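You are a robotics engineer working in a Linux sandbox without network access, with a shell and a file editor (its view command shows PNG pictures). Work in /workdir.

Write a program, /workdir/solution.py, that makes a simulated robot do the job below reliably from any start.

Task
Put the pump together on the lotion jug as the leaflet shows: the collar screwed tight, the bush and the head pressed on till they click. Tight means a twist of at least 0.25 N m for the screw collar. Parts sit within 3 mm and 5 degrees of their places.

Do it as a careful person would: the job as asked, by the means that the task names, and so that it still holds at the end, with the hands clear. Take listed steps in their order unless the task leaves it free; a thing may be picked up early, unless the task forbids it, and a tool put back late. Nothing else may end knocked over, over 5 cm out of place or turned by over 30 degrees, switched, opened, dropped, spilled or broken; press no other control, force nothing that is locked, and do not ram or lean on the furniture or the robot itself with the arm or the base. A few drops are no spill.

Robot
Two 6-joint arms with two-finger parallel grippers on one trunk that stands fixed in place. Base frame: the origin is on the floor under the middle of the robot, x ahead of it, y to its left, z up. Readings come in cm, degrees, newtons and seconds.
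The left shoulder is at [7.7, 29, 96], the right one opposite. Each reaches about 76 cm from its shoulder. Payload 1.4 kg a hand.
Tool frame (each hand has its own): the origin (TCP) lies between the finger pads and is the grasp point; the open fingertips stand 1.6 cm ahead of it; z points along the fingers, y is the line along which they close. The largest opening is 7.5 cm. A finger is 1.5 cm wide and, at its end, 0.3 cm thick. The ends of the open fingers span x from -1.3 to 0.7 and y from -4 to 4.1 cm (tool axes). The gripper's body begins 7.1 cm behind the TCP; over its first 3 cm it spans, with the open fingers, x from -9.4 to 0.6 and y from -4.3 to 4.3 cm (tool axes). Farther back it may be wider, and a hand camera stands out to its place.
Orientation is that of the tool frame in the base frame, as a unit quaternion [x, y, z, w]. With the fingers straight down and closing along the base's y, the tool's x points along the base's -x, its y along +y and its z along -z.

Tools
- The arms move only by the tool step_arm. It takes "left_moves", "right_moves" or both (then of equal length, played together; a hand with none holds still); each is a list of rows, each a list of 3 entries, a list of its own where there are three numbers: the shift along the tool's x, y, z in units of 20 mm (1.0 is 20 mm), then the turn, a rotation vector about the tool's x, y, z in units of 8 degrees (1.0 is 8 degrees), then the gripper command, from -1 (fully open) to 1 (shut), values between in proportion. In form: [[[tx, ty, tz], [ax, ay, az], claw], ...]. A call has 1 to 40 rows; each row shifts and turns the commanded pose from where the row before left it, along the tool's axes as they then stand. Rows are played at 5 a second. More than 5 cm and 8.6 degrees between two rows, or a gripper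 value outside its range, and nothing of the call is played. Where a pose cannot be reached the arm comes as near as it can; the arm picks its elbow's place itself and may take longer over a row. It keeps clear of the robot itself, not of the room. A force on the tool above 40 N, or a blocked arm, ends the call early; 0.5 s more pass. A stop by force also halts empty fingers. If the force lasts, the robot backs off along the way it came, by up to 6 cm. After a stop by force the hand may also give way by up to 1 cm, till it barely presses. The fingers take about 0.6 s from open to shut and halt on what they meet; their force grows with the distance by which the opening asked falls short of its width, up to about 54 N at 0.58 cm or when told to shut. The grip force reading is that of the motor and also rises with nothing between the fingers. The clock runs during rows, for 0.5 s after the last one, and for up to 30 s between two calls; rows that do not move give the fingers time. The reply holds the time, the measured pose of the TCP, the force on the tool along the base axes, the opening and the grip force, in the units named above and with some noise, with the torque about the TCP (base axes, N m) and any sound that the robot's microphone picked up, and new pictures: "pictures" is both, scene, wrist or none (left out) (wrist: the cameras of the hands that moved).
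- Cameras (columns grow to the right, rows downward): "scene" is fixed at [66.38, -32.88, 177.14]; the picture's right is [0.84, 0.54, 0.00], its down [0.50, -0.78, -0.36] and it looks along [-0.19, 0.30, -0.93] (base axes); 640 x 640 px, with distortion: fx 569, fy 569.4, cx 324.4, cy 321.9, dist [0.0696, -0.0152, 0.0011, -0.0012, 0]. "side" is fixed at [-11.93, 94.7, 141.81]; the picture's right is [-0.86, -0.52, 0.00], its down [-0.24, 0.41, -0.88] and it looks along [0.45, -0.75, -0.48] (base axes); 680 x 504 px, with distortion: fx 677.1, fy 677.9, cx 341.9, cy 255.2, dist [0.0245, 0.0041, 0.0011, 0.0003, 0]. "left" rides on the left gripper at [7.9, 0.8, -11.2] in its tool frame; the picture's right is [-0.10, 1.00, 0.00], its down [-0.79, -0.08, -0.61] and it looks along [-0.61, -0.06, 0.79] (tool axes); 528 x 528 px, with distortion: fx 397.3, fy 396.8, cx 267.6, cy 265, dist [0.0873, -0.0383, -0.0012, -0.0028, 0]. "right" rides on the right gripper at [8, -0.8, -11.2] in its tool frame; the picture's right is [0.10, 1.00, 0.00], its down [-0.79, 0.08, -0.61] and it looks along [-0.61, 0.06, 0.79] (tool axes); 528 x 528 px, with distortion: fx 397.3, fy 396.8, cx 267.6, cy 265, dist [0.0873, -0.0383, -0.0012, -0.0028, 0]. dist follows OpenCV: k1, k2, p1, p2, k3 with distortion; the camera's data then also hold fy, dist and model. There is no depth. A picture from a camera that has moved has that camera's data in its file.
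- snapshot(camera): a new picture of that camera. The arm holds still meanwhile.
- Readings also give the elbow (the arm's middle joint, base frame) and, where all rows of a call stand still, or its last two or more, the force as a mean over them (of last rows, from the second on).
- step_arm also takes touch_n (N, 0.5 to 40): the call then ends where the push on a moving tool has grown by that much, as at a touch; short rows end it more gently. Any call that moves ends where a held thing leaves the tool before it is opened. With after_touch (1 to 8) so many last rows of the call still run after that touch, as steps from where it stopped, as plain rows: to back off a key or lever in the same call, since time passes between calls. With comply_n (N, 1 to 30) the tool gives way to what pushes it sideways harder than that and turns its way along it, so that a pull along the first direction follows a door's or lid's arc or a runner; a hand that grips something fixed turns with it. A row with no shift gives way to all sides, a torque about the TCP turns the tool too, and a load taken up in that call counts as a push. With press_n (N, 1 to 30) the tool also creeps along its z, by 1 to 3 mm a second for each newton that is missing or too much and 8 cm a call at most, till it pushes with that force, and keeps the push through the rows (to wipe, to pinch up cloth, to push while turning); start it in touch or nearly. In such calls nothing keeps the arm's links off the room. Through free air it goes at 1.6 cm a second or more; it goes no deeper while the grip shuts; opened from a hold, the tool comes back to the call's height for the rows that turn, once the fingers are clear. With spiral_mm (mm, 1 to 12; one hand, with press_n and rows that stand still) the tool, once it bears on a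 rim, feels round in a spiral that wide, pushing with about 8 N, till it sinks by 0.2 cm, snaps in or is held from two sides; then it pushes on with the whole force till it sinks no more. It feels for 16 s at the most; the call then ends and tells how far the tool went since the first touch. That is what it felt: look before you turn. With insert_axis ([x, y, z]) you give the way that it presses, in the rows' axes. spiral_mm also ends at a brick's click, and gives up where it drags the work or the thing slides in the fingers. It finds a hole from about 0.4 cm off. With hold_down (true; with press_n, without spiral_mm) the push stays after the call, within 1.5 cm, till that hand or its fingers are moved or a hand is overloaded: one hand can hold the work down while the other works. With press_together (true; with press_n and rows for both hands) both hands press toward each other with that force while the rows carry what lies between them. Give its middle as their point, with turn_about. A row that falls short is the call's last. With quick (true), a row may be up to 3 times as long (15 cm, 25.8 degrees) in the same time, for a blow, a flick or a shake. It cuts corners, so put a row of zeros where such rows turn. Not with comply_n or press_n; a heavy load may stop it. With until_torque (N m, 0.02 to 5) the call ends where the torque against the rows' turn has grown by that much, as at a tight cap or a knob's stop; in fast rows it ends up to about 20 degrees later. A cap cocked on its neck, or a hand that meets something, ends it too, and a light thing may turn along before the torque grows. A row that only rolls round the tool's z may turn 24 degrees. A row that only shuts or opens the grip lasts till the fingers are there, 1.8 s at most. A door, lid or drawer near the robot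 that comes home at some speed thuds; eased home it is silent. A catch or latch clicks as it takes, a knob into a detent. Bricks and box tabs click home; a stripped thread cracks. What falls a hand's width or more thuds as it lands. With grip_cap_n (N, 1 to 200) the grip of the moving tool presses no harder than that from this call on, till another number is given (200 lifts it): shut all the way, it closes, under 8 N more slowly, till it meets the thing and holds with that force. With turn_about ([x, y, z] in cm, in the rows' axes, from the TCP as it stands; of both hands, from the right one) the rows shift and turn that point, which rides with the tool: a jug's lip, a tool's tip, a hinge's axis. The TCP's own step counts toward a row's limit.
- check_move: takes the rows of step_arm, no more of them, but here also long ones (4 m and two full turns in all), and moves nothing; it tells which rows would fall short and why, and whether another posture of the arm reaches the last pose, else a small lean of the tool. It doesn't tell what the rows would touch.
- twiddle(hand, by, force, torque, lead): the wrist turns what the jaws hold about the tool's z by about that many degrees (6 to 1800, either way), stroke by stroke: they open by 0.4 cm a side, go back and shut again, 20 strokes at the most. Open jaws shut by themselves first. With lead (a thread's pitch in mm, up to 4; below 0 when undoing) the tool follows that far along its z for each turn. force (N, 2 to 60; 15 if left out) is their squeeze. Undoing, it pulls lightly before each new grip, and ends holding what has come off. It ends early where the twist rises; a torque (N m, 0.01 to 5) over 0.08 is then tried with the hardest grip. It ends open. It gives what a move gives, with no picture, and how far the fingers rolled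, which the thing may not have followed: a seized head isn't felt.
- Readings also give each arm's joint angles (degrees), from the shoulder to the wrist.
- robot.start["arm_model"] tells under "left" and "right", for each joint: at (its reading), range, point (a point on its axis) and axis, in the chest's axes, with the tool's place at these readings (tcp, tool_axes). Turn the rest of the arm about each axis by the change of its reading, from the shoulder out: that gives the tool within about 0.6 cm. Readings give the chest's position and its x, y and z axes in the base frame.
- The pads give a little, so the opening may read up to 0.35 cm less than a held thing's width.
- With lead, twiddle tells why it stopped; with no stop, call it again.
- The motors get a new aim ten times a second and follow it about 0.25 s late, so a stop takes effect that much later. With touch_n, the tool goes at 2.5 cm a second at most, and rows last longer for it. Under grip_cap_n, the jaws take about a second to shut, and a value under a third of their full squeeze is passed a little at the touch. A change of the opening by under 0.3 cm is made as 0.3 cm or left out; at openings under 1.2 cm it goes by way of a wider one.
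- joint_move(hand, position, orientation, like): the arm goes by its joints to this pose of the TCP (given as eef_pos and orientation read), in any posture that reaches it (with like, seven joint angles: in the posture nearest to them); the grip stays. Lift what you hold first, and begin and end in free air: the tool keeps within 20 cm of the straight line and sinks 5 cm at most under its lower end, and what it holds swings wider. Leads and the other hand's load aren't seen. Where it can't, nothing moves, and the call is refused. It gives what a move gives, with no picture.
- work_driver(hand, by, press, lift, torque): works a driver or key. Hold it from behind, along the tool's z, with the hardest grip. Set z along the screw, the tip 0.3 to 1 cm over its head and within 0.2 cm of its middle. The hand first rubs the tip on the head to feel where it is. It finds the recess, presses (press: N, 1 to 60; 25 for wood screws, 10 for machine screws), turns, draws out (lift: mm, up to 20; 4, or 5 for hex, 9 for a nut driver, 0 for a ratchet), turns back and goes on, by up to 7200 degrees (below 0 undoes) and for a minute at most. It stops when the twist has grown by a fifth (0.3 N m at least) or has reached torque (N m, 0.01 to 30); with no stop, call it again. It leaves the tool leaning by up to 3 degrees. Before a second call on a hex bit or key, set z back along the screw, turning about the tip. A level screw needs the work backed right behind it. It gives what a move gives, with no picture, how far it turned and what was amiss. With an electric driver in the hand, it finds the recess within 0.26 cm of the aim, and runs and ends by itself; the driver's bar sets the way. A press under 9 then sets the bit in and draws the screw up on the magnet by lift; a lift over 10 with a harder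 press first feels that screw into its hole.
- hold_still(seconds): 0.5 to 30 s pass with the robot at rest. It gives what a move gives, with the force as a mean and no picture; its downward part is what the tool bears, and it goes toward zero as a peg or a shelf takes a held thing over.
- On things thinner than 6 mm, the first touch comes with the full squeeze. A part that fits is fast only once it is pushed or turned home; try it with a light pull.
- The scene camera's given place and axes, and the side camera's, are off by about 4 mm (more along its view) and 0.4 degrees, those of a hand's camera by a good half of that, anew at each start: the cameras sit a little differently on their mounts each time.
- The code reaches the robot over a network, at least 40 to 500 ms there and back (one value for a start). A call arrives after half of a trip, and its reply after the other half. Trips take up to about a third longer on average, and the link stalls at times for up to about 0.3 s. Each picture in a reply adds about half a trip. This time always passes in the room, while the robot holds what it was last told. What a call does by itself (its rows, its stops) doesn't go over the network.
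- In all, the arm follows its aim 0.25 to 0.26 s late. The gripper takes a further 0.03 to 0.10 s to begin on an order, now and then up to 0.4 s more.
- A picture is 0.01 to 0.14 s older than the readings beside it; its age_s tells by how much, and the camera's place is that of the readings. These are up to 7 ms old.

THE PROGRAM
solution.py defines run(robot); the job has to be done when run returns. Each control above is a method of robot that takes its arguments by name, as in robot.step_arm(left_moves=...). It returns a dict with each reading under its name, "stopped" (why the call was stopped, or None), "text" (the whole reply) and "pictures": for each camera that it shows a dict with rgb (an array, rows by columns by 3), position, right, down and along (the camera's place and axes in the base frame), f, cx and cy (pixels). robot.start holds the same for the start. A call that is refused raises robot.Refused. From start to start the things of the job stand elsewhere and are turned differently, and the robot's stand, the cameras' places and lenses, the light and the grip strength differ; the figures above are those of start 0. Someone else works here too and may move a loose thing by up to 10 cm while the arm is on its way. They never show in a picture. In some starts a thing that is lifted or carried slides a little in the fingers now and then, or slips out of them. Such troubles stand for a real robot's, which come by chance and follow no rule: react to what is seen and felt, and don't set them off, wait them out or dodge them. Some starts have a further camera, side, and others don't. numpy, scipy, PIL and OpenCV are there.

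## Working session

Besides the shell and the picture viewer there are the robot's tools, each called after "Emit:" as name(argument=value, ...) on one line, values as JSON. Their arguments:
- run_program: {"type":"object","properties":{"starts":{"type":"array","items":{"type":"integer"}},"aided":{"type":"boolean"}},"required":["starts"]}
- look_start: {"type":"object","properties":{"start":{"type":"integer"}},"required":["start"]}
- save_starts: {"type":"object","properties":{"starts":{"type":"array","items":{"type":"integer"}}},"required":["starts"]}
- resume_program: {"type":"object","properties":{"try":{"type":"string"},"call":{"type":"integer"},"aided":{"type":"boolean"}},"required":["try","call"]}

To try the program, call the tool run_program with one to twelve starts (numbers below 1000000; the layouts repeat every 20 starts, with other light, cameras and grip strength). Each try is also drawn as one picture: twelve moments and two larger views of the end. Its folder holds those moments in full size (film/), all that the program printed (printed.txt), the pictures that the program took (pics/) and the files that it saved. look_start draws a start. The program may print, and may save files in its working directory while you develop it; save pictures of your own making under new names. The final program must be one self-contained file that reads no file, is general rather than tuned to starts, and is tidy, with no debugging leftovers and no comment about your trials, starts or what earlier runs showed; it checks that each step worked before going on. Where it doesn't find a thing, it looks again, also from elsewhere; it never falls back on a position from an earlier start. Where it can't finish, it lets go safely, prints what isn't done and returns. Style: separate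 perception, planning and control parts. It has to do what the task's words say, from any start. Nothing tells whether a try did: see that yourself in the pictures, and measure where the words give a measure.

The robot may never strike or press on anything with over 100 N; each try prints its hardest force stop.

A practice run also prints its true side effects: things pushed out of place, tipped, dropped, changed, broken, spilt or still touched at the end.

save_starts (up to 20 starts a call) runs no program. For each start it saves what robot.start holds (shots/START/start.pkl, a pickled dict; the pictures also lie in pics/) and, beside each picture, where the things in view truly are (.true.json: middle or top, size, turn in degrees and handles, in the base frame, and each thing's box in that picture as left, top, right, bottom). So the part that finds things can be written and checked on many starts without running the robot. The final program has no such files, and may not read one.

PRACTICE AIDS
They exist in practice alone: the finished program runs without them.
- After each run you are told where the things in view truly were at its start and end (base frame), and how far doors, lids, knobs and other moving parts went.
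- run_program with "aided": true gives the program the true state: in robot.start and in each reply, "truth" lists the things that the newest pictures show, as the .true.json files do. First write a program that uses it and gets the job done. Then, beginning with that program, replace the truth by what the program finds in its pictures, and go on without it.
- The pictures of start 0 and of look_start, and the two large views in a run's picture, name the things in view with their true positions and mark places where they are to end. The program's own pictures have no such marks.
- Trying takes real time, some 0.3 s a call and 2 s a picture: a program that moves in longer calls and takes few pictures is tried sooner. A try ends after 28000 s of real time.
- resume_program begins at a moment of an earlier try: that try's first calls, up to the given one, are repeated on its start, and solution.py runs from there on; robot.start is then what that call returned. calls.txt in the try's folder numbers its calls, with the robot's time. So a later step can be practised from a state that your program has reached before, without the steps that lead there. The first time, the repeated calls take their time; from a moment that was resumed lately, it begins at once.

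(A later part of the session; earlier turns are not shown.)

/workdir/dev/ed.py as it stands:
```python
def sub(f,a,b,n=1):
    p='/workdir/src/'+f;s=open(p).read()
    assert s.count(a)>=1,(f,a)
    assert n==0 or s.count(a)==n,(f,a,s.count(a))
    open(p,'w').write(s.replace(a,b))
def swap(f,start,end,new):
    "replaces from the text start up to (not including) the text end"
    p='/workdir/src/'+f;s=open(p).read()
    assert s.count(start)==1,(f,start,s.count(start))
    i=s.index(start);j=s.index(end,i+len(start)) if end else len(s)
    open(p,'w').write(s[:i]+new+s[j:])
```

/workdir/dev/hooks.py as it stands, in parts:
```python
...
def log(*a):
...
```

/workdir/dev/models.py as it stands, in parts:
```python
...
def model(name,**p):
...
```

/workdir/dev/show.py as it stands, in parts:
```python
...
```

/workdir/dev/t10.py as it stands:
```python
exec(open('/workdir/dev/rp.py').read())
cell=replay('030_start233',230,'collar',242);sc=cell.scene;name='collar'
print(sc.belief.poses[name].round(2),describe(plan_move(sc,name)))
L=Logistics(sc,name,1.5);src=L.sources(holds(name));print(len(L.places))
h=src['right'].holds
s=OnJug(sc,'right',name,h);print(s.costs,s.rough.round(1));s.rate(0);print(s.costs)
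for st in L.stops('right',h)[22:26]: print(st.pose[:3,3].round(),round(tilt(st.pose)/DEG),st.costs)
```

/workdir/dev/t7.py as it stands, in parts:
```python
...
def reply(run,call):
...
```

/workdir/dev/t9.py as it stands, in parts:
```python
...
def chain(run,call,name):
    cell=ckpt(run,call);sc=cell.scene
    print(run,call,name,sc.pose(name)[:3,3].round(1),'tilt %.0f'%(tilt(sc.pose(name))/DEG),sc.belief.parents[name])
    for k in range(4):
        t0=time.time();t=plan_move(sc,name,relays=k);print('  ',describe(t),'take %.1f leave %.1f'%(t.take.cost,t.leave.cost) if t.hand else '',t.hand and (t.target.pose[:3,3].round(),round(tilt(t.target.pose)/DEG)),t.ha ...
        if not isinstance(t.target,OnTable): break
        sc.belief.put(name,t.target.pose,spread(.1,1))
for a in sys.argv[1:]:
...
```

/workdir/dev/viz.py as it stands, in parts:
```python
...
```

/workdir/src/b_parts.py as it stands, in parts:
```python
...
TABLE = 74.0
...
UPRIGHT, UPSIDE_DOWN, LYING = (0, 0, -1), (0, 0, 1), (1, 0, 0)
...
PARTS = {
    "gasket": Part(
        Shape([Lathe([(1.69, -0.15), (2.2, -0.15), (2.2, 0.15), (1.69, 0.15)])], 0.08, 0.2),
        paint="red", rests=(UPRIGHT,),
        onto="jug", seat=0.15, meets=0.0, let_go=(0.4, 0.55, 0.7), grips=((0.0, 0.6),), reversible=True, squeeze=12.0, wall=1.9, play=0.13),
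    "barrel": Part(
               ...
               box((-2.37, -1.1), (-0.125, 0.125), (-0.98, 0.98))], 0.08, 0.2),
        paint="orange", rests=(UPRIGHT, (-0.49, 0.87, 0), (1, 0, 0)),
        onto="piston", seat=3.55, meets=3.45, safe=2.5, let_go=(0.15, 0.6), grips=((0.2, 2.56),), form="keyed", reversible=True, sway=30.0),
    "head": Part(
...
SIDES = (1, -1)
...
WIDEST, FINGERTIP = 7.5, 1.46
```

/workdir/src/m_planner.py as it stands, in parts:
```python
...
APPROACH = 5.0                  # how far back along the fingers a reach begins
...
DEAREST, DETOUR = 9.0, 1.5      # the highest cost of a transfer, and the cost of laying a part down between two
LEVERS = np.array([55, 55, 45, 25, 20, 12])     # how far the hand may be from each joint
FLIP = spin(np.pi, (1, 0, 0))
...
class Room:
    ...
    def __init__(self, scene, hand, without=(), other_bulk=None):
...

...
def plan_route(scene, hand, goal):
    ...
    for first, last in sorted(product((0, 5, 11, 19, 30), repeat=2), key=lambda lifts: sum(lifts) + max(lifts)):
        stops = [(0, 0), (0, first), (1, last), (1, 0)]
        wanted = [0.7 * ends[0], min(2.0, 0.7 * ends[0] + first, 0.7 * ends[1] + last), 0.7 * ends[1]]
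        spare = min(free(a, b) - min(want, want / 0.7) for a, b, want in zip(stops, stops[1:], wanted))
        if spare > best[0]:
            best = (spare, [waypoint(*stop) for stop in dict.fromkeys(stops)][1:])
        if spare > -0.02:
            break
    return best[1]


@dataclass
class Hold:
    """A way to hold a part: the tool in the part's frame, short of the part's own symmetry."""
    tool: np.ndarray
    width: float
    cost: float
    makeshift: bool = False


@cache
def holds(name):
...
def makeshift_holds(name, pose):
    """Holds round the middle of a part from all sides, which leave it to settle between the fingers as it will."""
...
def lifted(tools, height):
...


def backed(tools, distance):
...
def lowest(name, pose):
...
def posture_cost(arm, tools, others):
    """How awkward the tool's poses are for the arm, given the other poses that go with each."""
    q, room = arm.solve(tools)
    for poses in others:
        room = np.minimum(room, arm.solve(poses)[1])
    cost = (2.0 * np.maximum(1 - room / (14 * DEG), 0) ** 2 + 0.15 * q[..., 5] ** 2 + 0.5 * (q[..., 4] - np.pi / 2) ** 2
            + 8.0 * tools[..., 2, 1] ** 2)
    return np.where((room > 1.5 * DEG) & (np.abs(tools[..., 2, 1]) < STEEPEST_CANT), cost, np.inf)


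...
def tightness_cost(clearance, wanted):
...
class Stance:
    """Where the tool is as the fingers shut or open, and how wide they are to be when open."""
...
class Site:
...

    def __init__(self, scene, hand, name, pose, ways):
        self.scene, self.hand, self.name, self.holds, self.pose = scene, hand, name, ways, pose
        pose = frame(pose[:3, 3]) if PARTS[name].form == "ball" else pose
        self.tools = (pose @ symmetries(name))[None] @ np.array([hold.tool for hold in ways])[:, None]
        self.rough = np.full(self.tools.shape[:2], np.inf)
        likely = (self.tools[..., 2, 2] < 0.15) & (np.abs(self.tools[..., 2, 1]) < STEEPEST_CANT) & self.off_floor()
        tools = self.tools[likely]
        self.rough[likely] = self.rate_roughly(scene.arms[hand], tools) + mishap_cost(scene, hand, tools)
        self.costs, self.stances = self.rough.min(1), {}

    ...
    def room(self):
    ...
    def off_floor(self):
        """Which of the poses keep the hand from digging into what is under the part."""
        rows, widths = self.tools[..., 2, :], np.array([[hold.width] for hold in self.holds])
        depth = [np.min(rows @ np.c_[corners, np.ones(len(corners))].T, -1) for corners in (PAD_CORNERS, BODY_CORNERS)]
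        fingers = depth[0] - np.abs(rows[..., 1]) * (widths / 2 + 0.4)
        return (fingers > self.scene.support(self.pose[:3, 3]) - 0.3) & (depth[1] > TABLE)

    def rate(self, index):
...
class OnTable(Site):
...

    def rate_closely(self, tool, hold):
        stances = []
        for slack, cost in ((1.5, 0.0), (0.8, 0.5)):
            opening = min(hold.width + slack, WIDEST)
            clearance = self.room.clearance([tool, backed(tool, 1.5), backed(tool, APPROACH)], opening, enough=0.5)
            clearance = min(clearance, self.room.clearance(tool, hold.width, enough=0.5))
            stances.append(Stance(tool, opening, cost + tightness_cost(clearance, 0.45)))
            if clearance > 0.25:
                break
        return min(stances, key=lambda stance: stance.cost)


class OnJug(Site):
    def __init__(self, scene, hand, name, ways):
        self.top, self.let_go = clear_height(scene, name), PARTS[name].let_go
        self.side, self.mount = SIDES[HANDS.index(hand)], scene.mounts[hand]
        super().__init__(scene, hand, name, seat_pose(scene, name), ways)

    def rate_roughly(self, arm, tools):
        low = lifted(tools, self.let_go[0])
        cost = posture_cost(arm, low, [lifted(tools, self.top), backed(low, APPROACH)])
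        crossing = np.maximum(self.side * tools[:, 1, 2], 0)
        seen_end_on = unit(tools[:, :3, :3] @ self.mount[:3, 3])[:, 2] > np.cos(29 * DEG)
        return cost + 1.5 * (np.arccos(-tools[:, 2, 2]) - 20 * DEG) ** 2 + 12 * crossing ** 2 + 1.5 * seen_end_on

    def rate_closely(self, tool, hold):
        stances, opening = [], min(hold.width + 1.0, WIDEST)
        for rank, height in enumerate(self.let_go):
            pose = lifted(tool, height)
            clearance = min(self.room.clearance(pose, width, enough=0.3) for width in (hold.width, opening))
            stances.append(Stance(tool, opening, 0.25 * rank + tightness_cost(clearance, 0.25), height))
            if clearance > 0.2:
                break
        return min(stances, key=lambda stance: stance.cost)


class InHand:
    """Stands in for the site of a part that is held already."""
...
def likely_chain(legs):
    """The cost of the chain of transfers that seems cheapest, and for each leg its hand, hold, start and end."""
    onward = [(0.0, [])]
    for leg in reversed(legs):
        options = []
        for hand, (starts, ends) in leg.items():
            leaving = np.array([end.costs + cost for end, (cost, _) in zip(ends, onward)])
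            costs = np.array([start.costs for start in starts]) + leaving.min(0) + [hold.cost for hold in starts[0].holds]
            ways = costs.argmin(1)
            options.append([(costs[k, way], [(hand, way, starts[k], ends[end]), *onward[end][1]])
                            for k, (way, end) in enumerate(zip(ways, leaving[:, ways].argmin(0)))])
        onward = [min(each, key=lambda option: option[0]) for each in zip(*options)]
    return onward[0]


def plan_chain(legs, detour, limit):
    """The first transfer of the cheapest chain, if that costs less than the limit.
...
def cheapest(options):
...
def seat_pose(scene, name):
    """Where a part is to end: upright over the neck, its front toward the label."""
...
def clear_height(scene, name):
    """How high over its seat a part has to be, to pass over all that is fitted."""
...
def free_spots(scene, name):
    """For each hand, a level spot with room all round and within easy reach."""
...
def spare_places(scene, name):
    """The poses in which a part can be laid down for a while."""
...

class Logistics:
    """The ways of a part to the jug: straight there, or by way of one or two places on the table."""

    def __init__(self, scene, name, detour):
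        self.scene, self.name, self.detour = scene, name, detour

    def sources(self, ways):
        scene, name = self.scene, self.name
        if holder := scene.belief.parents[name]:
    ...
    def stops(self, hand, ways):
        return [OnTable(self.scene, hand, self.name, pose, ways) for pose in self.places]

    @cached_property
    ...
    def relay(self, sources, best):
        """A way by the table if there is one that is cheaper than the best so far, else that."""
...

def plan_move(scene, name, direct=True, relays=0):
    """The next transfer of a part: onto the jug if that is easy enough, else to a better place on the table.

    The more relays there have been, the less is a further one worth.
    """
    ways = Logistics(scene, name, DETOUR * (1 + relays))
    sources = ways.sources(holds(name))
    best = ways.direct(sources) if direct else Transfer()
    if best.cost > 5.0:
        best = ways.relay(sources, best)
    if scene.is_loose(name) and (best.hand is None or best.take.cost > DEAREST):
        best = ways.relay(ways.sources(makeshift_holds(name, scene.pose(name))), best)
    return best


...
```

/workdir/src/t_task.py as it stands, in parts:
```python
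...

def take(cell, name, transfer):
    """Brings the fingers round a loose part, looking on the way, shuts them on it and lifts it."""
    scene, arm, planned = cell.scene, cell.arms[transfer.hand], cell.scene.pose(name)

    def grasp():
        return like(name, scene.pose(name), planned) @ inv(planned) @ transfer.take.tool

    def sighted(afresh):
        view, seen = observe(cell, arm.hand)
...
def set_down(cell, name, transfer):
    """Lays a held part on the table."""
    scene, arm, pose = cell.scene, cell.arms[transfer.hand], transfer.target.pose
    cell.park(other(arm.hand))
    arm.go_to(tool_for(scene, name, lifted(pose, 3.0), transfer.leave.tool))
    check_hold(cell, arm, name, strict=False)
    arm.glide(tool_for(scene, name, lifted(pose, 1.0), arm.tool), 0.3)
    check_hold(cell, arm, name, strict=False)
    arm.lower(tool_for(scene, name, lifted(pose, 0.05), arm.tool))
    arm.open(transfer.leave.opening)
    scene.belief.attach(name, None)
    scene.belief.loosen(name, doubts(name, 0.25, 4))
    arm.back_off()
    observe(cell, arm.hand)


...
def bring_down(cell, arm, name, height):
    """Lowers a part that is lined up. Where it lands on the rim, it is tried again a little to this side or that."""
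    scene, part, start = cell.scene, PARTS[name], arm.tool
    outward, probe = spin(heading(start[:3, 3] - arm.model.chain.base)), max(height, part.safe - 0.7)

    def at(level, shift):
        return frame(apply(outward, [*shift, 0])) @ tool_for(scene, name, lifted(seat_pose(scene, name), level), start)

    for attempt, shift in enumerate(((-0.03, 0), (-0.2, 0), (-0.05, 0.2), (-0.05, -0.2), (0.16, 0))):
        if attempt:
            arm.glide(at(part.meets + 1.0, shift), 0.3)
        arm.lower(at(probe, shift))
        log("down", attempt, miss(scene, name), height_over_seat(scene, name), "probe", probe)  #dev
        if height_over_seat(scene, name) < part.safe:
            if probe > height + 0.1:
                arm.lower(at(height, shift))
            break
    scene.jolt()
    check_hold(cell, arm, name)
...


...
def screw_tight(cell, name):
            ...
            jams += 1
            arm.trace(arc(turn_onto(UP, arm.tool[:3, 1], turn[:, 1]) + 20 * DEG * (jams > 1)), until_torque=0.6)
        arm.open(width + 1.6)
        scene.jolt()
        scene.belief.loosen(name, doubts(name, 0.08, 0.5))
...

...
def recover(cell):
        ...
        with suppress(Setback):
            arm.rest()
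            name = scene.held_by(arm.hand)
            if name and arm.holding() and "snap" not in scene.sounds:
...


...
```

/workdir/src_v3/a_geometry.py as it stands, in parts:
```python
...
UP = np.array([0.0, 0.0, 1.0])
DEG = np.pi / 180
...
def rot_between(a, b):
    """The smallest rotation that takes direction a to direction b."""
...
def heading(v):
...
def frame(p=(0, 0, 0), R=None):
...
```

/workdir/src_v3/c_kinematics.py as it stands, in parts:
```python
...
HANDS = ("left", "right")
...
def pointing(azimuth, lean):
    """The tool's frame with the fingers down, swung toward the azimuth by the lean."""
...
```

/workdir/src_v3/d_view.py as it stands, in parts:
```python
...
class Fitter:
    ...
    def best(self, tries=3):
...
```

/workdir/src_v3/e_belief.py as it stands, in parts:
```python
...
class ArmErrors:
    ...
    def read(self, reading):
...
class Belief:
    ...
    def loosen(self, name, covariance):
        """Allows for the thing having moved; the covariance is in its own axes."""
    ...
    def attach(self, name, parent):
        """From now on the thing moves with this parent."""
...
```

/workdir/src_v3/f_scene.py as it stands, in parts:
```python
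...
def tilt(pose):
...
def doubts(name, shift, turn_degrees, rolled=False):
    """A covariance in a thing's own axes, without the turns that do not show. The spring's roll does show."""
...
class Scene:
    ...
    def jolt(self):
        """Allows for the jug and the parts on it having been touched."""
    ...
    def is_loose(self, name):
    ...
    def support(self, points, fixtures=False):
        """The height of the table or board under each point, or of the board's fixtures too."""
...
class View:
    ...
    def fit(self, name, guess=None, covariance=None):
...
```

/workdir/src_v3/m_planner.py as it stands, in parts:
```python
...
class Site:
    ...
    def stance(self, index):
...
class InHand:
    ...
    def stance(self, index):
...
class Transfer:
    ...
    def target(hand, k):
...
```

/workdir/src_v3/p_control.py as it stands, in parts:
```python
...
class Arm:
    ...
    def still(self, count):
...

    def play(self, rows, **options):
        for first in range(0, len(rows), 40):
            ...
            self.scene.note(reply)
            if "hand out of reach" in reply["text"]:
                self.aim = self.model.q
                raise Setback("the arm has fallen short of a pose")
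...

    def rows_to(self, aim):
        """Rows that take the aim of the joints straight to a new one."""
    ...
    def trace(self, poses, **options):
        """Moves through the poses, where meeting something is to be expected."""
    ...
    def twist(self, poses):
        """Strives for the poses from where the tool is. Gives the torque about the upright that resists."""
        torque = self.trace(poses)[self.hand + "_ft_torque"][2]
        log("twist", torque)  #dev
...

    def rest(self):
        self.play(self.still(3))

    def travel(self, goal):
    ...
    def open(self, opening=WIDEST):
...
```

```bash
cd /workdir; cat > /tmp/e4.py <<'EOF'
exec(open('/workdir/dev/ed.py').read())
F='m_planner.py'
sub('b_parts.py','rests=(UPRIGHT, (-0.49, 0.87, 0), (1, 0, 0))','rests=(UPRIGHT, (-0.49, 0.87, 0), (-0.49, -0.87, 0), (1, 0, 0))')
sub('b_parts.py','form="keyed", reversible=True, sway','form="keyed", sway')
sub(F,'''    cost = (2.0 * np.maximum(1 - room / (14 * DEG), 0) ** 2 + 0.15 * q[..., 5] ** 2 + 0.5 * (q[..., 4] - np.pi / 2) ** 2
            + 8.0 * tools[..., 2, 1] ** 2)
''','''    cost = sum(weight * np.maximum(1 - room / (ample * DEG), 0) ** 2 for weight, ample in ((1.4, 14), (0.8, 30)))
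    cost += 0.15 * q[..., 5] ** 2 + 0.5 * (q[..., 4] - np.pi / 2) ** 2 + 8.0 * tools[..., 2, 1] ** 2
''')
sub(F,'''    def __init__(self, scene, hand, name, pose, ways):
        self.scene, self.hand, self.name, self.holds, self.pose = scene, hand, name, ways, pose
''','''    def __init__(self, scene, hand, name, pose, ways, heights=(0.0,)):
        self.scene, self.hand, self.name, self.pose, self.holds, self.heights = scene, hand, name, pose, ways, heights
''')
sub(F,'''        return (fingers > self.scene.support(self.pose[:3, 3]) - 0.3) & (depth[1] > TABLE)
''','''        return np.minimum(fingers + 0.3 - self.scene.support(self.pose[:3, 3]), depth[1] - TABLE) > -self.heights[-1]
''')
swap(F,'''    def rate_closely(self, tool, hold):
        stances = []
        for slack''','class OnJug(Site):','''    def rate_closely(self, tool, hold):
        stances = []
        for height, (slack, cost) in product(self.heights, ((1.5, 0.0), (0.8, 0.5))):
            pose, opening = lifted(tool, height), min(hold.width + slack, WIDEST)
            clearance = self.room.clearance([pose, backed(pose, 1.5), backed(pose, APPROACH)], opening, enough=0.5)
            clearance = min(clearance, self.room.clearance(pose, hold.width, enough=0.5))
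            stances.append(Stance(tool, opening, cost + 3 * height + tightness_cost(clearance, 0.45), height))
            if clearance > 0.25:
                break
        return min(stances, key=lambda stance: stance.cost)


''')
sub(F,'''        self.top, self.let_go = clear_height(scene, name), PARTS[name].let_go
        self.side, self.mount = SIDES[HANDS.index(hand)], scene.mounts[hand]
        super().__init__(scene, hand, name, seat_pose(scene, name), ways)
''','''        super().__init__(scene, hand, name, seat_pose(scene, name), ways, PARTS[name].let_go)
''')
sub(F,'self.let_go','self.heights',2)
sub(F,'lifted(tools, self.top)','lifted(tools, clear_height(self.scene, self.name))')
sub(F,'self.side * tools','SIDES[HANDS.index(self.hand)] * tools')
sub(F,'self.mount[:3, 3]','self.scene.mounts[self.hand][:3, 3]')
sub(F,'''    onward = [(0.0, [])]
''','''    onward = [(0.0, [])] * max(len(ends) for _, ends in legs[-1].values())
''')
sub(F,'''        return [OnTable(self.scene, hand, self.name, pose, ways) for pose in self.places]
''','''        heights = (0.0,) if ways is holds(self.name) else DROPS
        return [OnTable(self.scene, hand, self.name, pose, ways, heights) for pose in self.places]
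''')
sub(F,'''        return best


def plan_move''','''        return best

    def anyhow(self, sources):
        """A way to put a held part down much as it hangs in the hand, to settle as it will."""
        (hand, source), scene, sites = *sources.items(), self.scene, []
        for spot, lean in product(free_spots(scene, self.name), (0, 15, 30, 45)):
            tool = pointing(heading(spot - scene.arms[hand].chain.base), lean * DEG)
            pose = frame(spot, (tool @ scene.belief.poses[self.name])[:3, :3])
            sites.append(OnTable(scene, hand, self.name, lifted(pose, spot[2] - lowest(self.name, pose)), source.holds, DROPS))
        return plan_chain([{hand: ([source], sites)}], self.detour, np.inf)


def plan_move''')
sub(F,'''        best = ways.relay(ways.sources(makeshift_holds(name, scene.pose(name))), best)
    return best
''','''        best = ways.relay(ways.sources(makeshift_holds(name, scene.pose(name))), best)
    return best if best.hand or scene.is_loose(name) else ways.anyhow(sources)
''')
sub(F,'''LEVERS =''','''DROPS = (0.0, 0.3, 0.6, 1.0)    # heights from which a part may be let go where the fingers stand out under it
LEVERS =''')
F='t_task.py'
sub(F,'''    scene, arm, pose = cell.scene, cell.arms[transfer.hand], transfer.target.pose
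''','''    scene, arm, pose = cell.scene, cell.arms[transfer.hand], lifted(transfer.target.pose, transfer.leave.height)
''')
sub(F,'''    scene.belief.attach(name, None)
    scene.belief.loosen(name, doubts(name, 0.25, 4))
''','''    scene.belief.attach(name, None)
    scene.belief.loosen(name, doubts(name, 0.25 + transfer.leave.height, 4))
''')
sub(F,'enumerate(((-0.03, 0), (-0.2, 0), (-0.05, 0.2), (-0.05, -0.2), (0.16, 0)))','enumerate(PECKS)')
sub(F,'''def take(cell, name, transfer):''','''PECKS = ((-0.03, 0), (-0.2, 0), (0.16, 0), (0.08, 0.12), (0.08, -0.12), (-0.1, 0.2), (-0.1, -0.2))   # outward, across


def take(cell, name, transfer):''')
sub(F,'''        arm.open(width + 1.6)
        scene.jolt()''','''        arm.relax()
        arm.open(width + 1.6)
        scene.jolt()''')
F='p_control.py'
sub(F,'''    def rest(self):
        self.play(self.still(3))
''','''    def relax(self):
        """Stops striving for a pose that the arm is kept from."""
        self.play(self.rows_to(self.model.q) + self.still(2))
''')
sub(F,'''            if "hand out of reach" in reply["text"]:
''','''            if "hand out of reach" in reply["text"] and not blocked:
''')
sub(F,'def play(self, rows, **options):','def play(self, rows, blocked=False, **options):')
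sub(F,'self.play(self.rows_to(self.model.q) + self.still(2))','self.play(self.rows_to(self.model.q) + self.still(2), blocked=True)')
sub(F,'torque = self.trace(poses)[','torque = self.trace(poses, blocked=True)[')
sub('t_task.py','            arm.rest()\n','            arm.relax()\n')
EOF
python /tmp/e4.py; grep -n "\.rest()" src/*.py; sed -n '/def screw_tight/,/^# ====/p' src/t_task.py | sed -n 26,50p; OMP_NUM_THREADS=1 python dev/t9.py 030_start238:546:clip 027_start11:543:clip 027_start11:563:clip 028_start8:613:head 2>&1 | grep -v -i warn; python dev/t10.py 2>&1 | tail -16 | head -7
```

```text
            arm.glide(grip(), 0.2)
        arm.shut(FIRMEST)
        if not arm.grips(width):
            raise Setback(f"the fingers did not shut on the {name}")
        stopped = arm.trace(arc(-stroke, 0.16), until_torque=0.3)["stopped"]
        log("stroke", height, bool(stopped), "tilt", tilt(scene.pose(name)) / DEG)  #dev
        tight = stopped and height < 0.3 and any(arm.twist(arc(-degrees * DEG)) > TIGHT for degrees in np.arange(1.5, 8, 0.75))
        if stopped and height >= 0.3:
            jams += 1
            arm.trace(arc(turn_onto(UP, arm.tool[:3, 1], turn[:, 1]) + 20 * DEG * (jams > 1)), until_torque=0.6)
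        arm.relax()
        arm.open(width + 1.6)
        scene.jolt()
        scene.belief.loosen(name, doubts(name, 0.08, 0.5))
        if tight or jams > 3:
            break
        arm.follow(arm.waypoints(arc(turn_onto(UP, arm.tool[:3, 1], turn[:, 1]))))
    arm.back_off(APPROACH + 1)
    if not tight:
        raise Setback(f"the {name} does not come tight")


# ======================================================================================
030_start238 546 clip [ 65.6 -48.6  75.3] tilt 22 None
   OnTable r 16.6 21/49>-120/20 h0.0 w2.6 take 1.7 leave 0.8 (array([ 44., -32.,  76.]), 90) False 1s
   OnTable r 13.7 60/50>120/40 h0.0 w2.6 take 1.4 leave 4.9 (array([ 44., -33.,  76.]), 0) False 1s
   OnJug r 3.9 90/30>-33/30 h0.1 w2.6 take 1.6 leave 1.8 (array([ 53., -13.,  90.]), 0) False 0s
027_start11 543 clip [ 67.2 -35.7  75.5] tilt 30 None
   OnTable r 19.0 30/50>-98/11 h0.0 w3.4 take 2.1 leave 0.9 (array([ 45., -24.,  76.]), 90) True 3s
   OnTable r 13.3 79/52>115/40 h0.0 w2.6 take 3.1 leave 4.1 (array([ 45., -24.,  76.]), 0) False 1s
   OnJug r 1.2 -5/40>11/40 h0.1 w2.6 take 0.5 leave 0.3 (array([53., -3., 90.]), 0) False 0s
027_start11 563 clip [ 44.5 -24.3  76.2] tilt 90 None
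   OnTable l 13.8 -61/52>-61/52 h0.0 w2.6 take 2.8 leave 2.8 (array([53., 27., 76.]), 90) False 1s
   OnJug l 4.9 -61/18>-49/80 h0.1 w2.6 take 1.4 leave 1.7 (array([53., -3., 90.]), 0) False 0s
028_start8 613 head [ 47.  -29.5  76.6] tilt 71 None
   OnTable r 9.0 -24/15>-101/15 h0.0 w3.8 take 0.7 leave 1.2 (array([ 46., -27.,  76.]), 70) False 3s
   OnTable r 6.5 79/50>-83/20 h0.0 w3.8 take 1.8 leave 0.5 (array([ 50., -29.,  76.]), 0) False 1s
   OnJug r 0.6 -8/40>12/40 h0.0 w3.8 take 0.3 leave 0.2 (array([52., -4., 93.]), 0) False 0s
replay ends Stop(243)
[[-0.58 -0.71 -0.4  -0.25]
 [-0.76  0.65 -0.04 -0.01]
 [ 0.28  0.28 -0.92  0.36]
 [ 0.    0.    0.    1.  ]] OnTable r 4.5 ->10/23 h0.6 w5.4
44
[inf] [[inf inf inf inf inf inf inf inf inf inf inf inf inf inf inf inf inf inf inf inf inf inf inf inf inf inf inf inf inf inf inf inf inf inf inf inf]]
```

```bash
cd /workdir; cat > /tmp/e5.py <<'EOF'
exec(open('/workdir/dev/ed.py').read())
F='m_planner.py'
swap(F,'class Logistics:','def plan_move(','''def stood_at(name, pose, spot):
    """A part turned as in the pose, with its origin over a spot and its lowest point at the spot's height."""
    pose = frame(spot, pose[:3, :3])
    return lifted(pose, spot[2] - lowest(name, pose))


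class Logistics:
    """The ways of a part to the jug: straight there, or by way of one or two places on the table."""

    def __init__(self, scene, name, detour):
        self.scene, self.name, self.detour = scene, name, detour

    def sources(self, ways):
        scene, name = self.scene, self.name
        if holder := scene.belief.parents[name]:
            return {holder: InHand(scene, holder, name)}
        return {hand: OnTable(scene, hand, name, scene.pose(name), ways) for hand in HANDS}

    @cached_property
    def places(self):
        return list(spare_places(self.scene, self.name))

    @cached_property
    def stops(self):
        return {hand: [OnTable(self.scene, hand, self.name, pose, holds(self.name)) for pose in self.places] for hand in HANDS}

    def landings(self):
        """The places as they are, and for a part that is a little askew, as it can be left to rock upright there."""
        name, pose = self.name, self.scene.pose(self.name)
        yield self.places
        if PARTS[name].form == "keyed" and 6 * DEG < tilt(pose) < 33 * DEG:
            askew = frame(R=rot_between(pose[2, :3], UP))
            yield [place if tilt(place) > DEG else stood_at(name, place @ askew, [*place[:2, 3], lowest(name, place)])
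                   for place in self.places]

    def direct(self, sources):
        leg = {hand: ([source], [OnJug(self.scene, hand, self.name, source.holds)]) for hand, source in sources.items()}
        return plan_chain([leg], self.detour, DEAREST)

    def relay(self, sources, best):
        """A way by the table if there is one that is cheaper than the best so far, else that."""
        scene, name, stops = self.scene, self.name, self.stops
        between = {hand: (stops[hand], stops[hand]) for hand in HANDS}
        last = {hand: (stops[hand], [OnJug(scene, hand, name, holds(name))]) for hand in HANDS}
        for places in filter(None, self.landings()):
            first = {hand: ([source], [OnTable(scene, hand, name, pose, source.holds, DROPS) for pose in places])
                     for hand, source in sources.items()}
            for legs in ([first, last], [first, between, last]):
                best = cheapest([best, plan_chain(legs, self.detour, min(best.cost, len(legs) * (DEAREST + self.detour)))])
        return best

    def anyhow(self, sources):
        """A way to put a held part down much as it hangs in the hand, to settle as it will."""
        (hand, source), scene, name, sites = *sources.items(), self.scene, self.name, []
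        for spot, lean in product(free_spots(scene, name), (0, 15, 30, 45)):
            tool = pointing(heading(spot - scene.arms[hand].chain.base), lean * DEG)
            sites.append(OnTable(scene, hand, name, stood_at(name, tool @ scene.belief.poses[name], spot), source.holds, DROPS))
        return plan_chain([{hand: ([source], sites)}], self.detour, np.inf)


''')
sub('t_task.py','''        arm.relax()
        arm.open(width + 1.6)
''','''        if stopped:
            arm.relax()
        arm.open(width + 1.6)
''')
EOF
python /tmp/e5.py; sed -i 's/sc.belief.put(name,t.target.pose,spread(.1,1))/p=t.target.pose;sc.belief.put(name,p if tilt(p)>.6 or tilt(p)<.01 else stood_at(name,like(name,p,p) if 0 else frame(R=rot_between(p[:3,2],UP))@p,[*p[:2,3],lowest(name,p)]),spread(.1,1))/' dev/t9.py; OMP_NUM_THREADS=1 python dev/t9.py 030_start238:546:clip 030_start238:558:clip 027_start11:543:clip 027_start11:555:clip 028_start8:613:head 2>&1 | grep -v -i warn
```

```text
030_start238 546 clip [ 65.6 -48.6  75.3] tilt 22 None
   OnTable r 4.6 -7/39>51/39 h0.0 w2.6 take 0.7 leave 0.7 (array([ 44., -31.,  76.]), 22) False 4s
   OnJug r 1.2 -70/30>27/30 h0.1 w2.6 take 0.5 leave 0.1 (array([ 53., -13.,  90.]), 0) False 0s
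030_start238 558 clip [ 65.6 -48.3  78.5] tilt 23 right
   OnTable r 4.9 ->59/48 h0.0 w2.6 take 0.0 leave 2.0 (array([ 44., -31.,  76.]), 23) False 2s
   OnJug r 1.4 -90/30>27/30 h0.1 w2.6 take 0.7 leave 0.1 (array([ 53., -13.,  90.]), 0) False 0s
027_start11 543 clip [ 67.2 -35.7  75.5] tilt 30 None
   OnTable r 7.2 15/40>-32/40 h0.0 w3.6 take 1.2 leave 0.5 (array([ 45., -24.,  76.]), 30) True 6s
   OnJug r 1.3 55/40>11/40 h0.1 w2.6 take 0.6 leave 0.3 (array([53., -3., 90.]), 0) False 0s
027_start11 555 clip [ 67.6 -35.6  78.8] tilt 28 right
   OnTable r 3.5 ->-36/50 h0.0 w1.1 take 0.0 leave 0.8 (array([ 44., -24.,  77.]), 28) False 2s
   OnJug r 1.2 30/40>26/40 h0.1 w2.6 take 0.5 leave 0.2 (array([53., -3., 90.]), 0) False 0s
028_start8 613 head [ 47.  -29.5  76.6] tilt 71 None
   OnTable r 7.8 -24/18>18/60 h0.3 w3.8 take 0.9 leave 3.6 (array([ 48., -30.,  76.]), 0) False 4s
   OnJug r 1.1 -57/40>42/40 h0.0 w3.8 take 0.6 leave 0.2 (array([52., -4., 93.]), 0) False 0s
```

```bash
cd /workdir; grep -a -v "STOPPED\|look\|CHECK" runs/030_start228/log.txt | awk '/head On/{p=1} p' | cut -c1-120; echo ==223; grep -a -v "CHECK" runs/030_start223/log.txt | awk '/barrel On/{p=1} /steel ball On/{p=0} p' | cut -c1-190 | head -40
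```

```text
[455] head OnTable r 10.6 -24/43>-39/43 h0.0 w3.8
[464] grasp error [ 0.02 -0.01  0.24  0.07 -0.07 -0.32]
[465] opening 3.68 3.76
[467] head OnTable r 10.3 ->-51/57 h0.0 w3.8
[475] head OnTable r 8.6 -50/35>49/50 h0.0 w3.8
[482] grasp error [ 0.06 -0.07  0.   -0.47 -0.69 -0.12]
[483] opening 3.68 3.76
[485] head OnTable r 4.4 ->65/48 h0.0 w3.8
[493] head OnJug l 1.1 -83/41>-17/40 h0.0 w3.8
[503] grasp error [ 0.19 -0.17  0.16 -0.1  -0.21  0.07]
[504] opening 3.63 3.76
[506] head OnJug l 0.3 ->-16/42 h0.0 w3.7
[514] miss [-0.14  0.03  0.  ] turn 0.29 height 0.15
[518] miss [0.13 0.08 0.  ] turn 0.03 height -0.25
[522] miss [ 0.1  -0.08  0.  ] turn 0.81 height -0.35
[523] down 0 [-0.09 -0.12  0.  ] 0.88 probe 0.45
[524] down at 0.99 for 0.45
[528] SOUND snap
[533]   on jug head True ['0.69/287', '0.74/270']
[533]    TRUTH head [50.6, -3.0, 92.6] tilt 0 yaw -93.00 @ 533 belief-true [-0.24 -0.2   0.07]
[538] END DONE real 1007 cpu 109 sim 1257.20
==223
[50] barrel OnTable l 6.7 -9/42>-78/6 h0.0 w0.3
[54]   look left leaflet? 0.01/0/23, barrel 0.83/2/320
[56]   look left barrel 0.80/2/320
[58]   look left barrel 0.74/3/320
[59] grasp error [ 0.15 -0.16 -0.08  0.11 -0.29 -0.2 ]
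[60] opening 0.23 0.30
[62]   look left barrel 0.83/1/288
[62] barrel OnTable l 4.5 ->-78/6 h0.0 w0.3
[64]   look left holder 0.63/2/165, left board 0.84/7/122, jug? 0.82/1/12, barrel 0.77/0/303
[66]   look left holder 0.61/2/120, left board 0.80/2/108, barrel 0.76/1/305
[70]   look left holder 0.63/1/158, left board 0.70/2/131, jug? 0.48/0/20, barrel 0.84/1/320
[70] barrel OnJug l 2.8 12/4>-40/80 h3.4 w3.2
[73]   look left holder? 0.45/0/148, left board 0.59/3/320, left board 0.61/2/320, barrel? 0.82/29/320, barrel? 0.82/3/320
[73]   found barrel [37.84 10.96 75.69] tilt 84 support 0.82
[75]   look left holder? 0.43/1/109, left board 0.62/6/305, barrel 0.70/5/320
[77]   look left holder? 0.44/1/92, left board 0.53/2/230, left board 0.65/2/209, barrel 0.75/2/320
[78] grasp error [-0.04 -0.11  0.05  0.01 -0.03 -0.12]
[79] opening 3.08 3.20
[81]   look left holder? 0.46/0/141, left board 0.53/2/290, left board 0.54/1/292, barrel 0.71/11/272
[81] barrel OnJug l 2.2 ->-40/81 h4.0 w3.2
[84]   look left leaflet 0.77/3/101, barrel! 0.65/0/271, barrel! 0.64/0/266
[84] SETBACK barrel the barrel is not in the fingers as it was
[86] barrel OnJug l 2.9 ->-10/81 h4.0 w3.2
[90]   look left leaflet 0.91/7/117, barrel 0.69/0/261
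[91]   look right holder 0.84/1/211, left board 0.49/1/320, left board 0.83/2/320, leaflet 0.88/6/91, jug 0.74/2/320, gasket 0.94/2/209, barrel 0.80/9/320
[94]   look left leaflet 0.75/2/142, jug 0.53/6/313, jug 0.56/4/312, gasket 0.74/1/179, barrel 0.71/0/201
[95]   look right holder 0.82/2/207, left board 0.68/0/226, leaflet 0.91/4/92, jug 0.73/1/303, gasket 0.78/0/119, barrel 0.78/2/261
[95] miss [-0.19  0.12  0.  ] turn 0.22 height 0.15
[98]   look left leaflet 0.76/2/141, jug 0.53/4/314, jug 0.53/2/313, gasket 0.75/1/178, barrel 0.69/0/199
[99]   look right holder 0.82/1/205, left board 0.67/0/224, leaflet 0.91/3/92, jug 0.71/1/309, gasket 0.81/0/124, barrel 0.78/1/249
[99] miss [-0.3  -0.05  0.  ] turn 0.10 height 0.09
[102]   look left leaflet 0.74/1/142, jug 0.47/2/320, jug 0.54/3/320, gasket 0.74/2/179, barrel! 0.68/0/198, barrel! 0.65/0/197
[102] SETBACK barrel the barrel is not in the fingers as it was
[105] barrel OnJug l 3.1 ->-70/81 h4.0 w3.2
[109]   look left leaflet 0.76/3/79, barrel 0.68/0/262
[110]   look right holder 0.85/1/120, left board 0.82/3/320, leaflet 0.75/9/107, jug 0.74/1/320, gasket 0.95/1/268, barrel 0.83/8/320
[113]   look left leaflet 0.78/1/92, jug? 0.38/3/320, jug? 0.52/6/320, gasket? 0.50/6/193, barrel 0.72/1/202
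[114]   look right holder 0.87/1/123, left board 0.82/1/320, leaflet 0.77/7/107, jug 0.72/1/320, gasket 0.86/1/183, barrel 0.86/5/320
[114] miss [-0.08  0.15  0.  ] turn 0.15 height 0.12
[117]   look left leaflet 0.76/1/92, jug? 0.47/9/320, jug? 0.56/5/320, gasket? 0.63/10/195, barrel 0.72/1/200
```

```bash
cd /workdir; python dev/show.py 030_start223 -n 4 -k 0.7 81 84 102 113; sed -n '/^class View/,$p' src/f_scene.py
```

```text
class View:
    """A picture together with the scene that it shows."""

    def __init__(self, scene, source, data):
        self.scene, self.belief, self.source, self.camera = scene, scene.belief, source, lens(source)
        self.picture, self.supports = Picture(data), {}
        if source in HANDS:
            scene.arms[source].read(self.picture.told_pose @ inv(scene.mounts[source]))

    @property
    def pose(self):
        return self.belief.pose(self.camera)

    def hider(self, without=()):
        """A test for which points (in the camera's frame) lie behind something else."""
        solids = self.scene.solids(without)
        for hand in HANDS:
            solids += self.scene.hand_solids(hand)[:2] if hand == self.source else self.scene.arm_solids(hand)
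        camera = self.pose
        solids = [(shape, inv(pose) @ camera) for shape, pose in solids]

        def hidden(points):
            behind = (points[:, 1] > 0.27 * points[:, 2]) & (self.source in HANDS)
            for shape, back in solids:
                if not behind.all():
                    behind[~behind] = shape.blocks(apply(back, points[~behind]), back[:3, 3])
            return behind
        return hidden

    def sees(self, points, without=()):
        """The pixels of points in the base frame, and which of them are in plain view."""
        points = apply(inv(self.pose), points)
        pixels = self.picture.project(points)
        seen = (points[..., 2] > 3) & self.picture.holds(pixels)
        if seen.any():
            seen[seen] = ~self.hider(without)(points[seen])
        return pixels, seen

    @cached_property
    def tints(self):
        """The picture's colours against white, which is told from the table and the boards."""
        soft = cv2.GaussianBlur(self.picture.rgb.astype(np.float32), (0, 0), 1.0)
        ground = table_grid((32, 80), (-50, 50), 2.0).reshape(-1, 3)
        ground[:, 2] = self.scene.support(ground)
        pixels, seen = self.sees(ground)
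        if seen.sum() > 60 or self.source not in self.scene.whites:
            colours = np.where(ground[seen, 2:] > TABLE, BOARD_COLOUR, TABLE_COLOUR)
            whites = sample(soft, pixels[seen]) / colours if seen.any() else soft.reshape(-1, 3) + 1
            self.scene.whites[self.source] = np.median(whites / whites[:, 1:2], 0) * np.percentile(whites[:, 1], 65)
        red, green, blue = cv2.split(np.log(soft / self.scene.whites[self.source].astype(np.float32) + 0.06))
        return np.dstack([red - green, blue - green, (red + green + blue) / 3])

    def likeness(self, name, pixels):
        """How well the colours at these pixels suit a thing, from 0 to 1."""
        tints = sample(self.tints, pixels)
        low, high = np.array(PAINTS[PAINTED[name]]).T
        softness = np.array([0.022, 0.022, 0.12]) * (1 + np.maximum(-0.7 - tints[..., 2:], 0) * [2.5, 2.5, 0])
        return np.exp(-0.5 * np.sum(((tints - np.clip(tints, low, high)) / softness) ** 2, -1))

    def colour_shares(self, name, pose):
        """How much of what is seen inside a thing's outline, and just around it, has that thing's colour."""
        hidden, shares = self.hider([name]), []
        for points in silhouette(SHAPES[name], pose):
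            pixels = self.picture.project(points)
            pixels = pixels[self.picture.holds(pixels) & ~hidden(points)]
            shares.append(float(self.likeness(name, pixels).mean()) if len(pixels) > 4 else 0.5)
        return shares

    def relief(self, name):
        return self.picture.wires if name == "spring" else self.picture.edges

    def fit(self, name, guess=None, covariance=None):
        if guess is None:
            guess, covariance = self.belief.between(self.camera, name)[0], self.belief.doubt(self.camera, name)
        return Fitter(self.picture, self.relief(name), SHAPES[name], guess, covariance, self.hider([name])).best()

    def take_in(self, name, fit):
        distance, pixel = np.linalg.norm(fit.pose[:3, 3]), fit.pose[2, 3] / self.picture.focal[0]
        size = min(SHAPES[name].radius, 0.25 * distance)
        nuisance = spread(0.005 + 0.08 * abs(pixel), 0.2 * abs(pixel) / size / DEG)
        nuisance[:3, :3] += np.outer(fit.pose[:3, 3], fit.pose[:3, 3]) * (0.2 * pixel / size) ** 2
        self.belief.absorb(self.camera, name, fit, nuisance + (0 if self.source in HANDS else spread((0.35, 0.35, 2), 0.6)))

    def bears_out(self, name, fit):
        """Whether a fit is a true sight of the thing."""
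        beyond_doubt = name not in PARTS or fit.support > 0.68 and fit.count > 100
        return (fit.support > (0.4 if shiny(name) else 0.47) and fit.surprise < 24 and fit.count >= 14
                and (beyond_doubt or self.colour_shares(name, fit.pose)[0] > 0.25))

    def measure(self, name):
        """Refines a known thing's pose. Gives True if it is there, False if not, None if one cannot tell."""
        guess, doubt = self.belief.between(self.camera, name)[0], self.belief.doubt(self.camera, name)
        if name in PARTS and (size(guess[:3, 3]) > FARTHEST or PARTS[name].sunk and name in self.scene.assembly()):
            return None
        fit, slack = self.fit(name, guess, doubt), self.scene.slack(name)
        if fit.count < 14 or fit.share_seen < 0.2:
            return None
        seen = self.bears_out(name, fit)
        onlooker = name == self.scene.held_by(other(self.source))
        if slack is not None and not onlooker and (not seen or fit.support < 0.6):
            again = self.fit(name, guess, doubt + restated(slack, guess))
            if again.support > max(0.55, fit.support + 0.12) and self.bears_out(name, again):
                self.belief.loosen(name, slack)
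                fit, seen = again, True
        self.supports[name] = fit.support * seen
        if seen:
            self.take_in(name, fit)
            return True
        gone = fit.count > 60 and fit.support < 0.35 if name in FURNITURE else self.colour_shares(name, guess)[0] < 0.2
        return False if gone and fit.share_seen > 0.5 else None

    def study(self, names):
        return {name: self.measure(name) for name in names if self.scene.knows(name)}

    def register(self):
        """Finds where the camera is while its arm's errors are unknown: most of the furniture has to agree."""
        before = self.belief.saved()
        fits = {name: self.fit(name) for name in FURNITURE}
        for first in sorted(fits, key=lambda name: -fits[name].support * min(fits[name].count, 200)):
            seen = list(self.study(dict.fromkeys([first, *FURNITURE])).values())
            if seen.count(True) >= 2 + 2 * seen.count(False):
                return True
            self.belief.restore(before)
        return False

    def calibrate(self):
        """Finds from the empty fingers how the hand's camera sits on its mount."""
        half = self.scene.openings[self.source] / 2
        fingers = Shape([Hull(solid.corners() + [0, side * half, 0])
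                         for shape, side in zip(FINGERS, SIDES) for solid in shape.solids], 0.1, 3.0)
        fingers.creased[:] = False
        guess, covariance = self.belief.between(self.camera, self.source)[0], self.belief.doubt(self.camera, self.source)
        fit = Fitter(self.picture, self.picture.edges, fingers, guess, covariance,
                     lambda points: points[:, 1] > 0.25 * points[:, 2]).best()
        if fit.support > 0.4:
            self.belief.absorb(self.camera, self.source, fit, spread(0.015, 0.08))
        return fit.support > 0.4
```

View /workdir/pics/v.png

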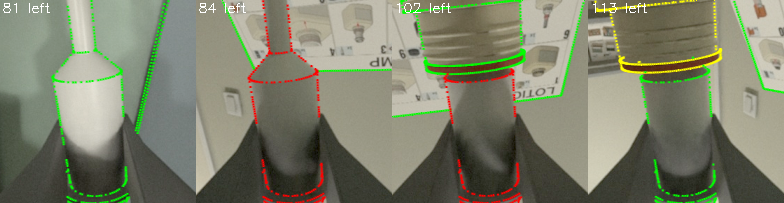

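```bash
cd /workdir; cat > /tmp/e6.py <<'EOF'
exec(open('/workdir/dev/ed.py').read())
sub('f_scene.py','''        beyond_doubt = name not in PARTS or fit.support > 0.68 and fit.count > 100
''','''        held = self.belief.parents.get(name) in HANDS
        beyond_doubt = name not in PARTS or fit.support > (0.55 if held else 0.68) and fit.count > 100
''')
EOF
python /tmp/e6.py; cat > dev/seg.sh <<'EOF'
#!/bin/bash
# seg.sh RUN 'from regex' 'to regex' [look]
f='STOPPED\|look\|CHECK'; [ -n "$4" ] && f='CHECK'
grep -a -v "$f" /workdir/runs/$1/log.txt | awk -v a="$2" -v b="$3" '$0~a{p=1} $0~b{if(p)exit} p' | cut -c1-${W:-130}
EOF
chmod +x dev/seg.sh; dev/seg.sh 030_start235 'barrel On' 'steel ball On'; echo; dev/seg.sh 030_start229 'barrel On' 'steel ball On'; echo;  dev/seg.sh 030_start234 'gasket On' 'barrel On'; echo; dev/seg.sh 030_start233 'piston On' 'bush On'
```

```text
[44] barrel OnTable l 5.6 33/37>-24/46 h0.0 w3.2
[53] grasp error [ 0.22  0.15  0.35  0.21 -0.39  0.14]
[54] opening 3.11 3.20
[56] barrel OnTable l 5.5 ->-35/46 h0.0 w3.2
[64] barrel OnJug l 3.1 -34/12>-49/80 h3.4 w3.2
[73] grasp error [ 0.07 -0.02  0.23 -0.09  0.11 -0.01]
[74] opening 3.92 3.20
[74] SETBACK barrel the fingers did not shut on the barrel
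[78] barrel OnJug l 4.0 -34/11>-49/80 h3.4 w3.2
[85] grasp error [ 0.11 -0.    0.19  0.13 -0.36  0.05]
[86] opening 3.11 3.20
[88] barrel OnJug l 2.1 ->-49/80 h4.0 w3.2
[96] miss [-0.01  0.09  0.  ] turn 0.20 height 0.07
[97] down 0 [-0.37  0.09  0.  ] 5.71 probe 4.90
[99] down 1 [-0.05 -0.18  0.  ] 5.17 probe 4.90
[102] down at 3.91 for 4.00
[106]   on jug barrel True ['0.83/164 0.84/162 0.19/208 0.83/158 0.24/216 0.11/214 0.13/225 0.10/225 0.12/227', '0.87/267 0.87/271
[106] rests barrel height 0.02 miss [ 0.11 -0.05  0.  ] turn 1.02
[106]    TRUTH barrel [47.3, -8.0, 82.2] tilt 0 yaw 21.00 @ 106 belief-true [-0.63  0.08 -0.03]

[49] barrel OnTable l 5.3 6/16>-12/16 h0.0 w3.2
[58] grasp error [ 0.47 -0.13  0.25 -0.08 -0.58 -0.29]
[59] opening 3.10 3.20
[61] barrel OnTable l 4.4 ->-12/15 h0.0 w3.2
[69] barrel OnJug l 2.9 -13/4>-40/80 h3.4 w3.2
[76] grasp error [ 0.06 -0.04 -0.11 -0.16  0.04  0.03]
[77] opening 3.10 3.20
[79] barrel OnJug l 2.2 ->-40/80 h4.0 w3.2
[87] miss [0.   0.04 0.  ] turn 0.43 height -0.04
[88] down 0 [-0.25  0.17  0.  ] 5.64 probe 4.90
[90] down 1 [-0.18 -0.18  0.  ] 5.43 probe 4.90
[92] down at 5.76 for 4.00
[92] SETBACK barrel the barrel met something on its way down
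[95] barrel OnJug l 2.9 ->-10/81 h4.0 w3.2
[104] miss [-0.02  0.04  0.  ] turn 0.39 height 0.01
[105] down 0 [ 0.14 -0.    0.  ] 4.98 probe 4.90
[107] down at 4.06 for 4.00
[111]   on jug barrel True ['0.75/211 0.67/169 0.25/234 0.66/210 0.27/238 0.08/227 0.07/225 0.08/226 0.07/232 0.08/233', '0.81/277
[111] rests barrel height 0.07 miss [-0.03  0.12  0.  ] turn 1.98
[111]    TRUTH barrel [47.7, -3.1, 82.2] tilt 0 yaw 107.00 @ 111 belief-true [-0.4  -0.22  0.03]

[108] gasket OnJug l 1.3 -90/20>-39/20 h0.6 w0.6
[116] grasp error [ 0.06  0.1   0.05 -0.22 -0.23 -0.37]
[117] opening 0.60 0.60
[119] gasket OnJug l 0.3 ->-39/20 h0.4 w0.7
[127] miss [-0.04 -0.02  0.  ] turn 0.48 height -0.08
[131]   on jug gasket True ['0.92/320 0.92/320', '0.93/205 0.93/206']
[131] rests gasket height 0.05 miss [-0.33 -0.33  0.  ] turn 0.17
[131] SETBACK gasket the gasket does not sit right
[133] gasket OnJug r 3.0 40/40>40/40 h0.7 w0.6
[141] grasp error [ 0.03 -0.05  0.12 -0.02  0.05  0.08]
[142] opening 0.64 0.60
[144] gasket OnJug r 0.8 ->39/43 h0.7 w0.7
[152] miss [0.17 0.13 0.  ] turn 0.45 height -0.18
[156] miss [ 0.08 -0.02  0.  ] turn 0.47 height 0.01
[160]   on jug gasket True ['0.76/256 0.75/261 0.75/262', '0.86/320 0.86/320 0.86/320']
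[160] rests gasket height 0.02 miss [ 0.11 -0.02  0.  ] turn 0.43
[160]    TRUTH gasket [42.4, -3.0, 86.8] tilt 0 yaw -41.00 @ 160 belief-true [-1.23  0.29 -0.02]

[127] piston OnJug l 0.1 -0/20>-30/20 h0.2 w1.8
[136] grasp error [ 0.34 -0.    0.17  0.15 -0.46  0.01]
[137] opening 1.69 1.80
[139] piston OnJug l 0.0 ->-30/20 h0.2 w1.8
[140] SETBACK piston stopped in row 6 (left hand): the held thing left the tool; the commanded pose is now the measured one
[146]   found piston [44.44 28.58 78.3 ] tilt 0 support 0.80
[146] piston OnJug l 0.5 -0/20>-80/20 h0.2 w1.8
[154] grasp error [-0.09  0.11  0.11  0.01  0.11  0.26]
[155] opening 1.68 1.80
[157] piston OnJug l 0.4 ->-80/20 h0.2 w1.8
[165] miss [ 0.1  -0.14  0.  ] turn 0.43 height -0.11
[169] miss [ 0.23 -0.12  0.  ] turn 0.30 height -0.06
[173] miss [0.01 0.   0.  ] turn 0.40 height 0.04
[174] down 0 [0.02 0.02 0.  ] 1.14 probe 1.10
[176] down at 0.16 for 0.20
[180]   on jug piston True ['0.72/203 0.73/202', '0.73/136 0.72/137']
[180] rests piston height 0.02 miss [-0.   -0.01  0.  ] turn 0.09
[180]    TRUTH piston [42.6, 7.0, 89.2] tilt 0 yaw -105.00 @ 180 belief-true [ 0.82  0.51 -0.09]
```

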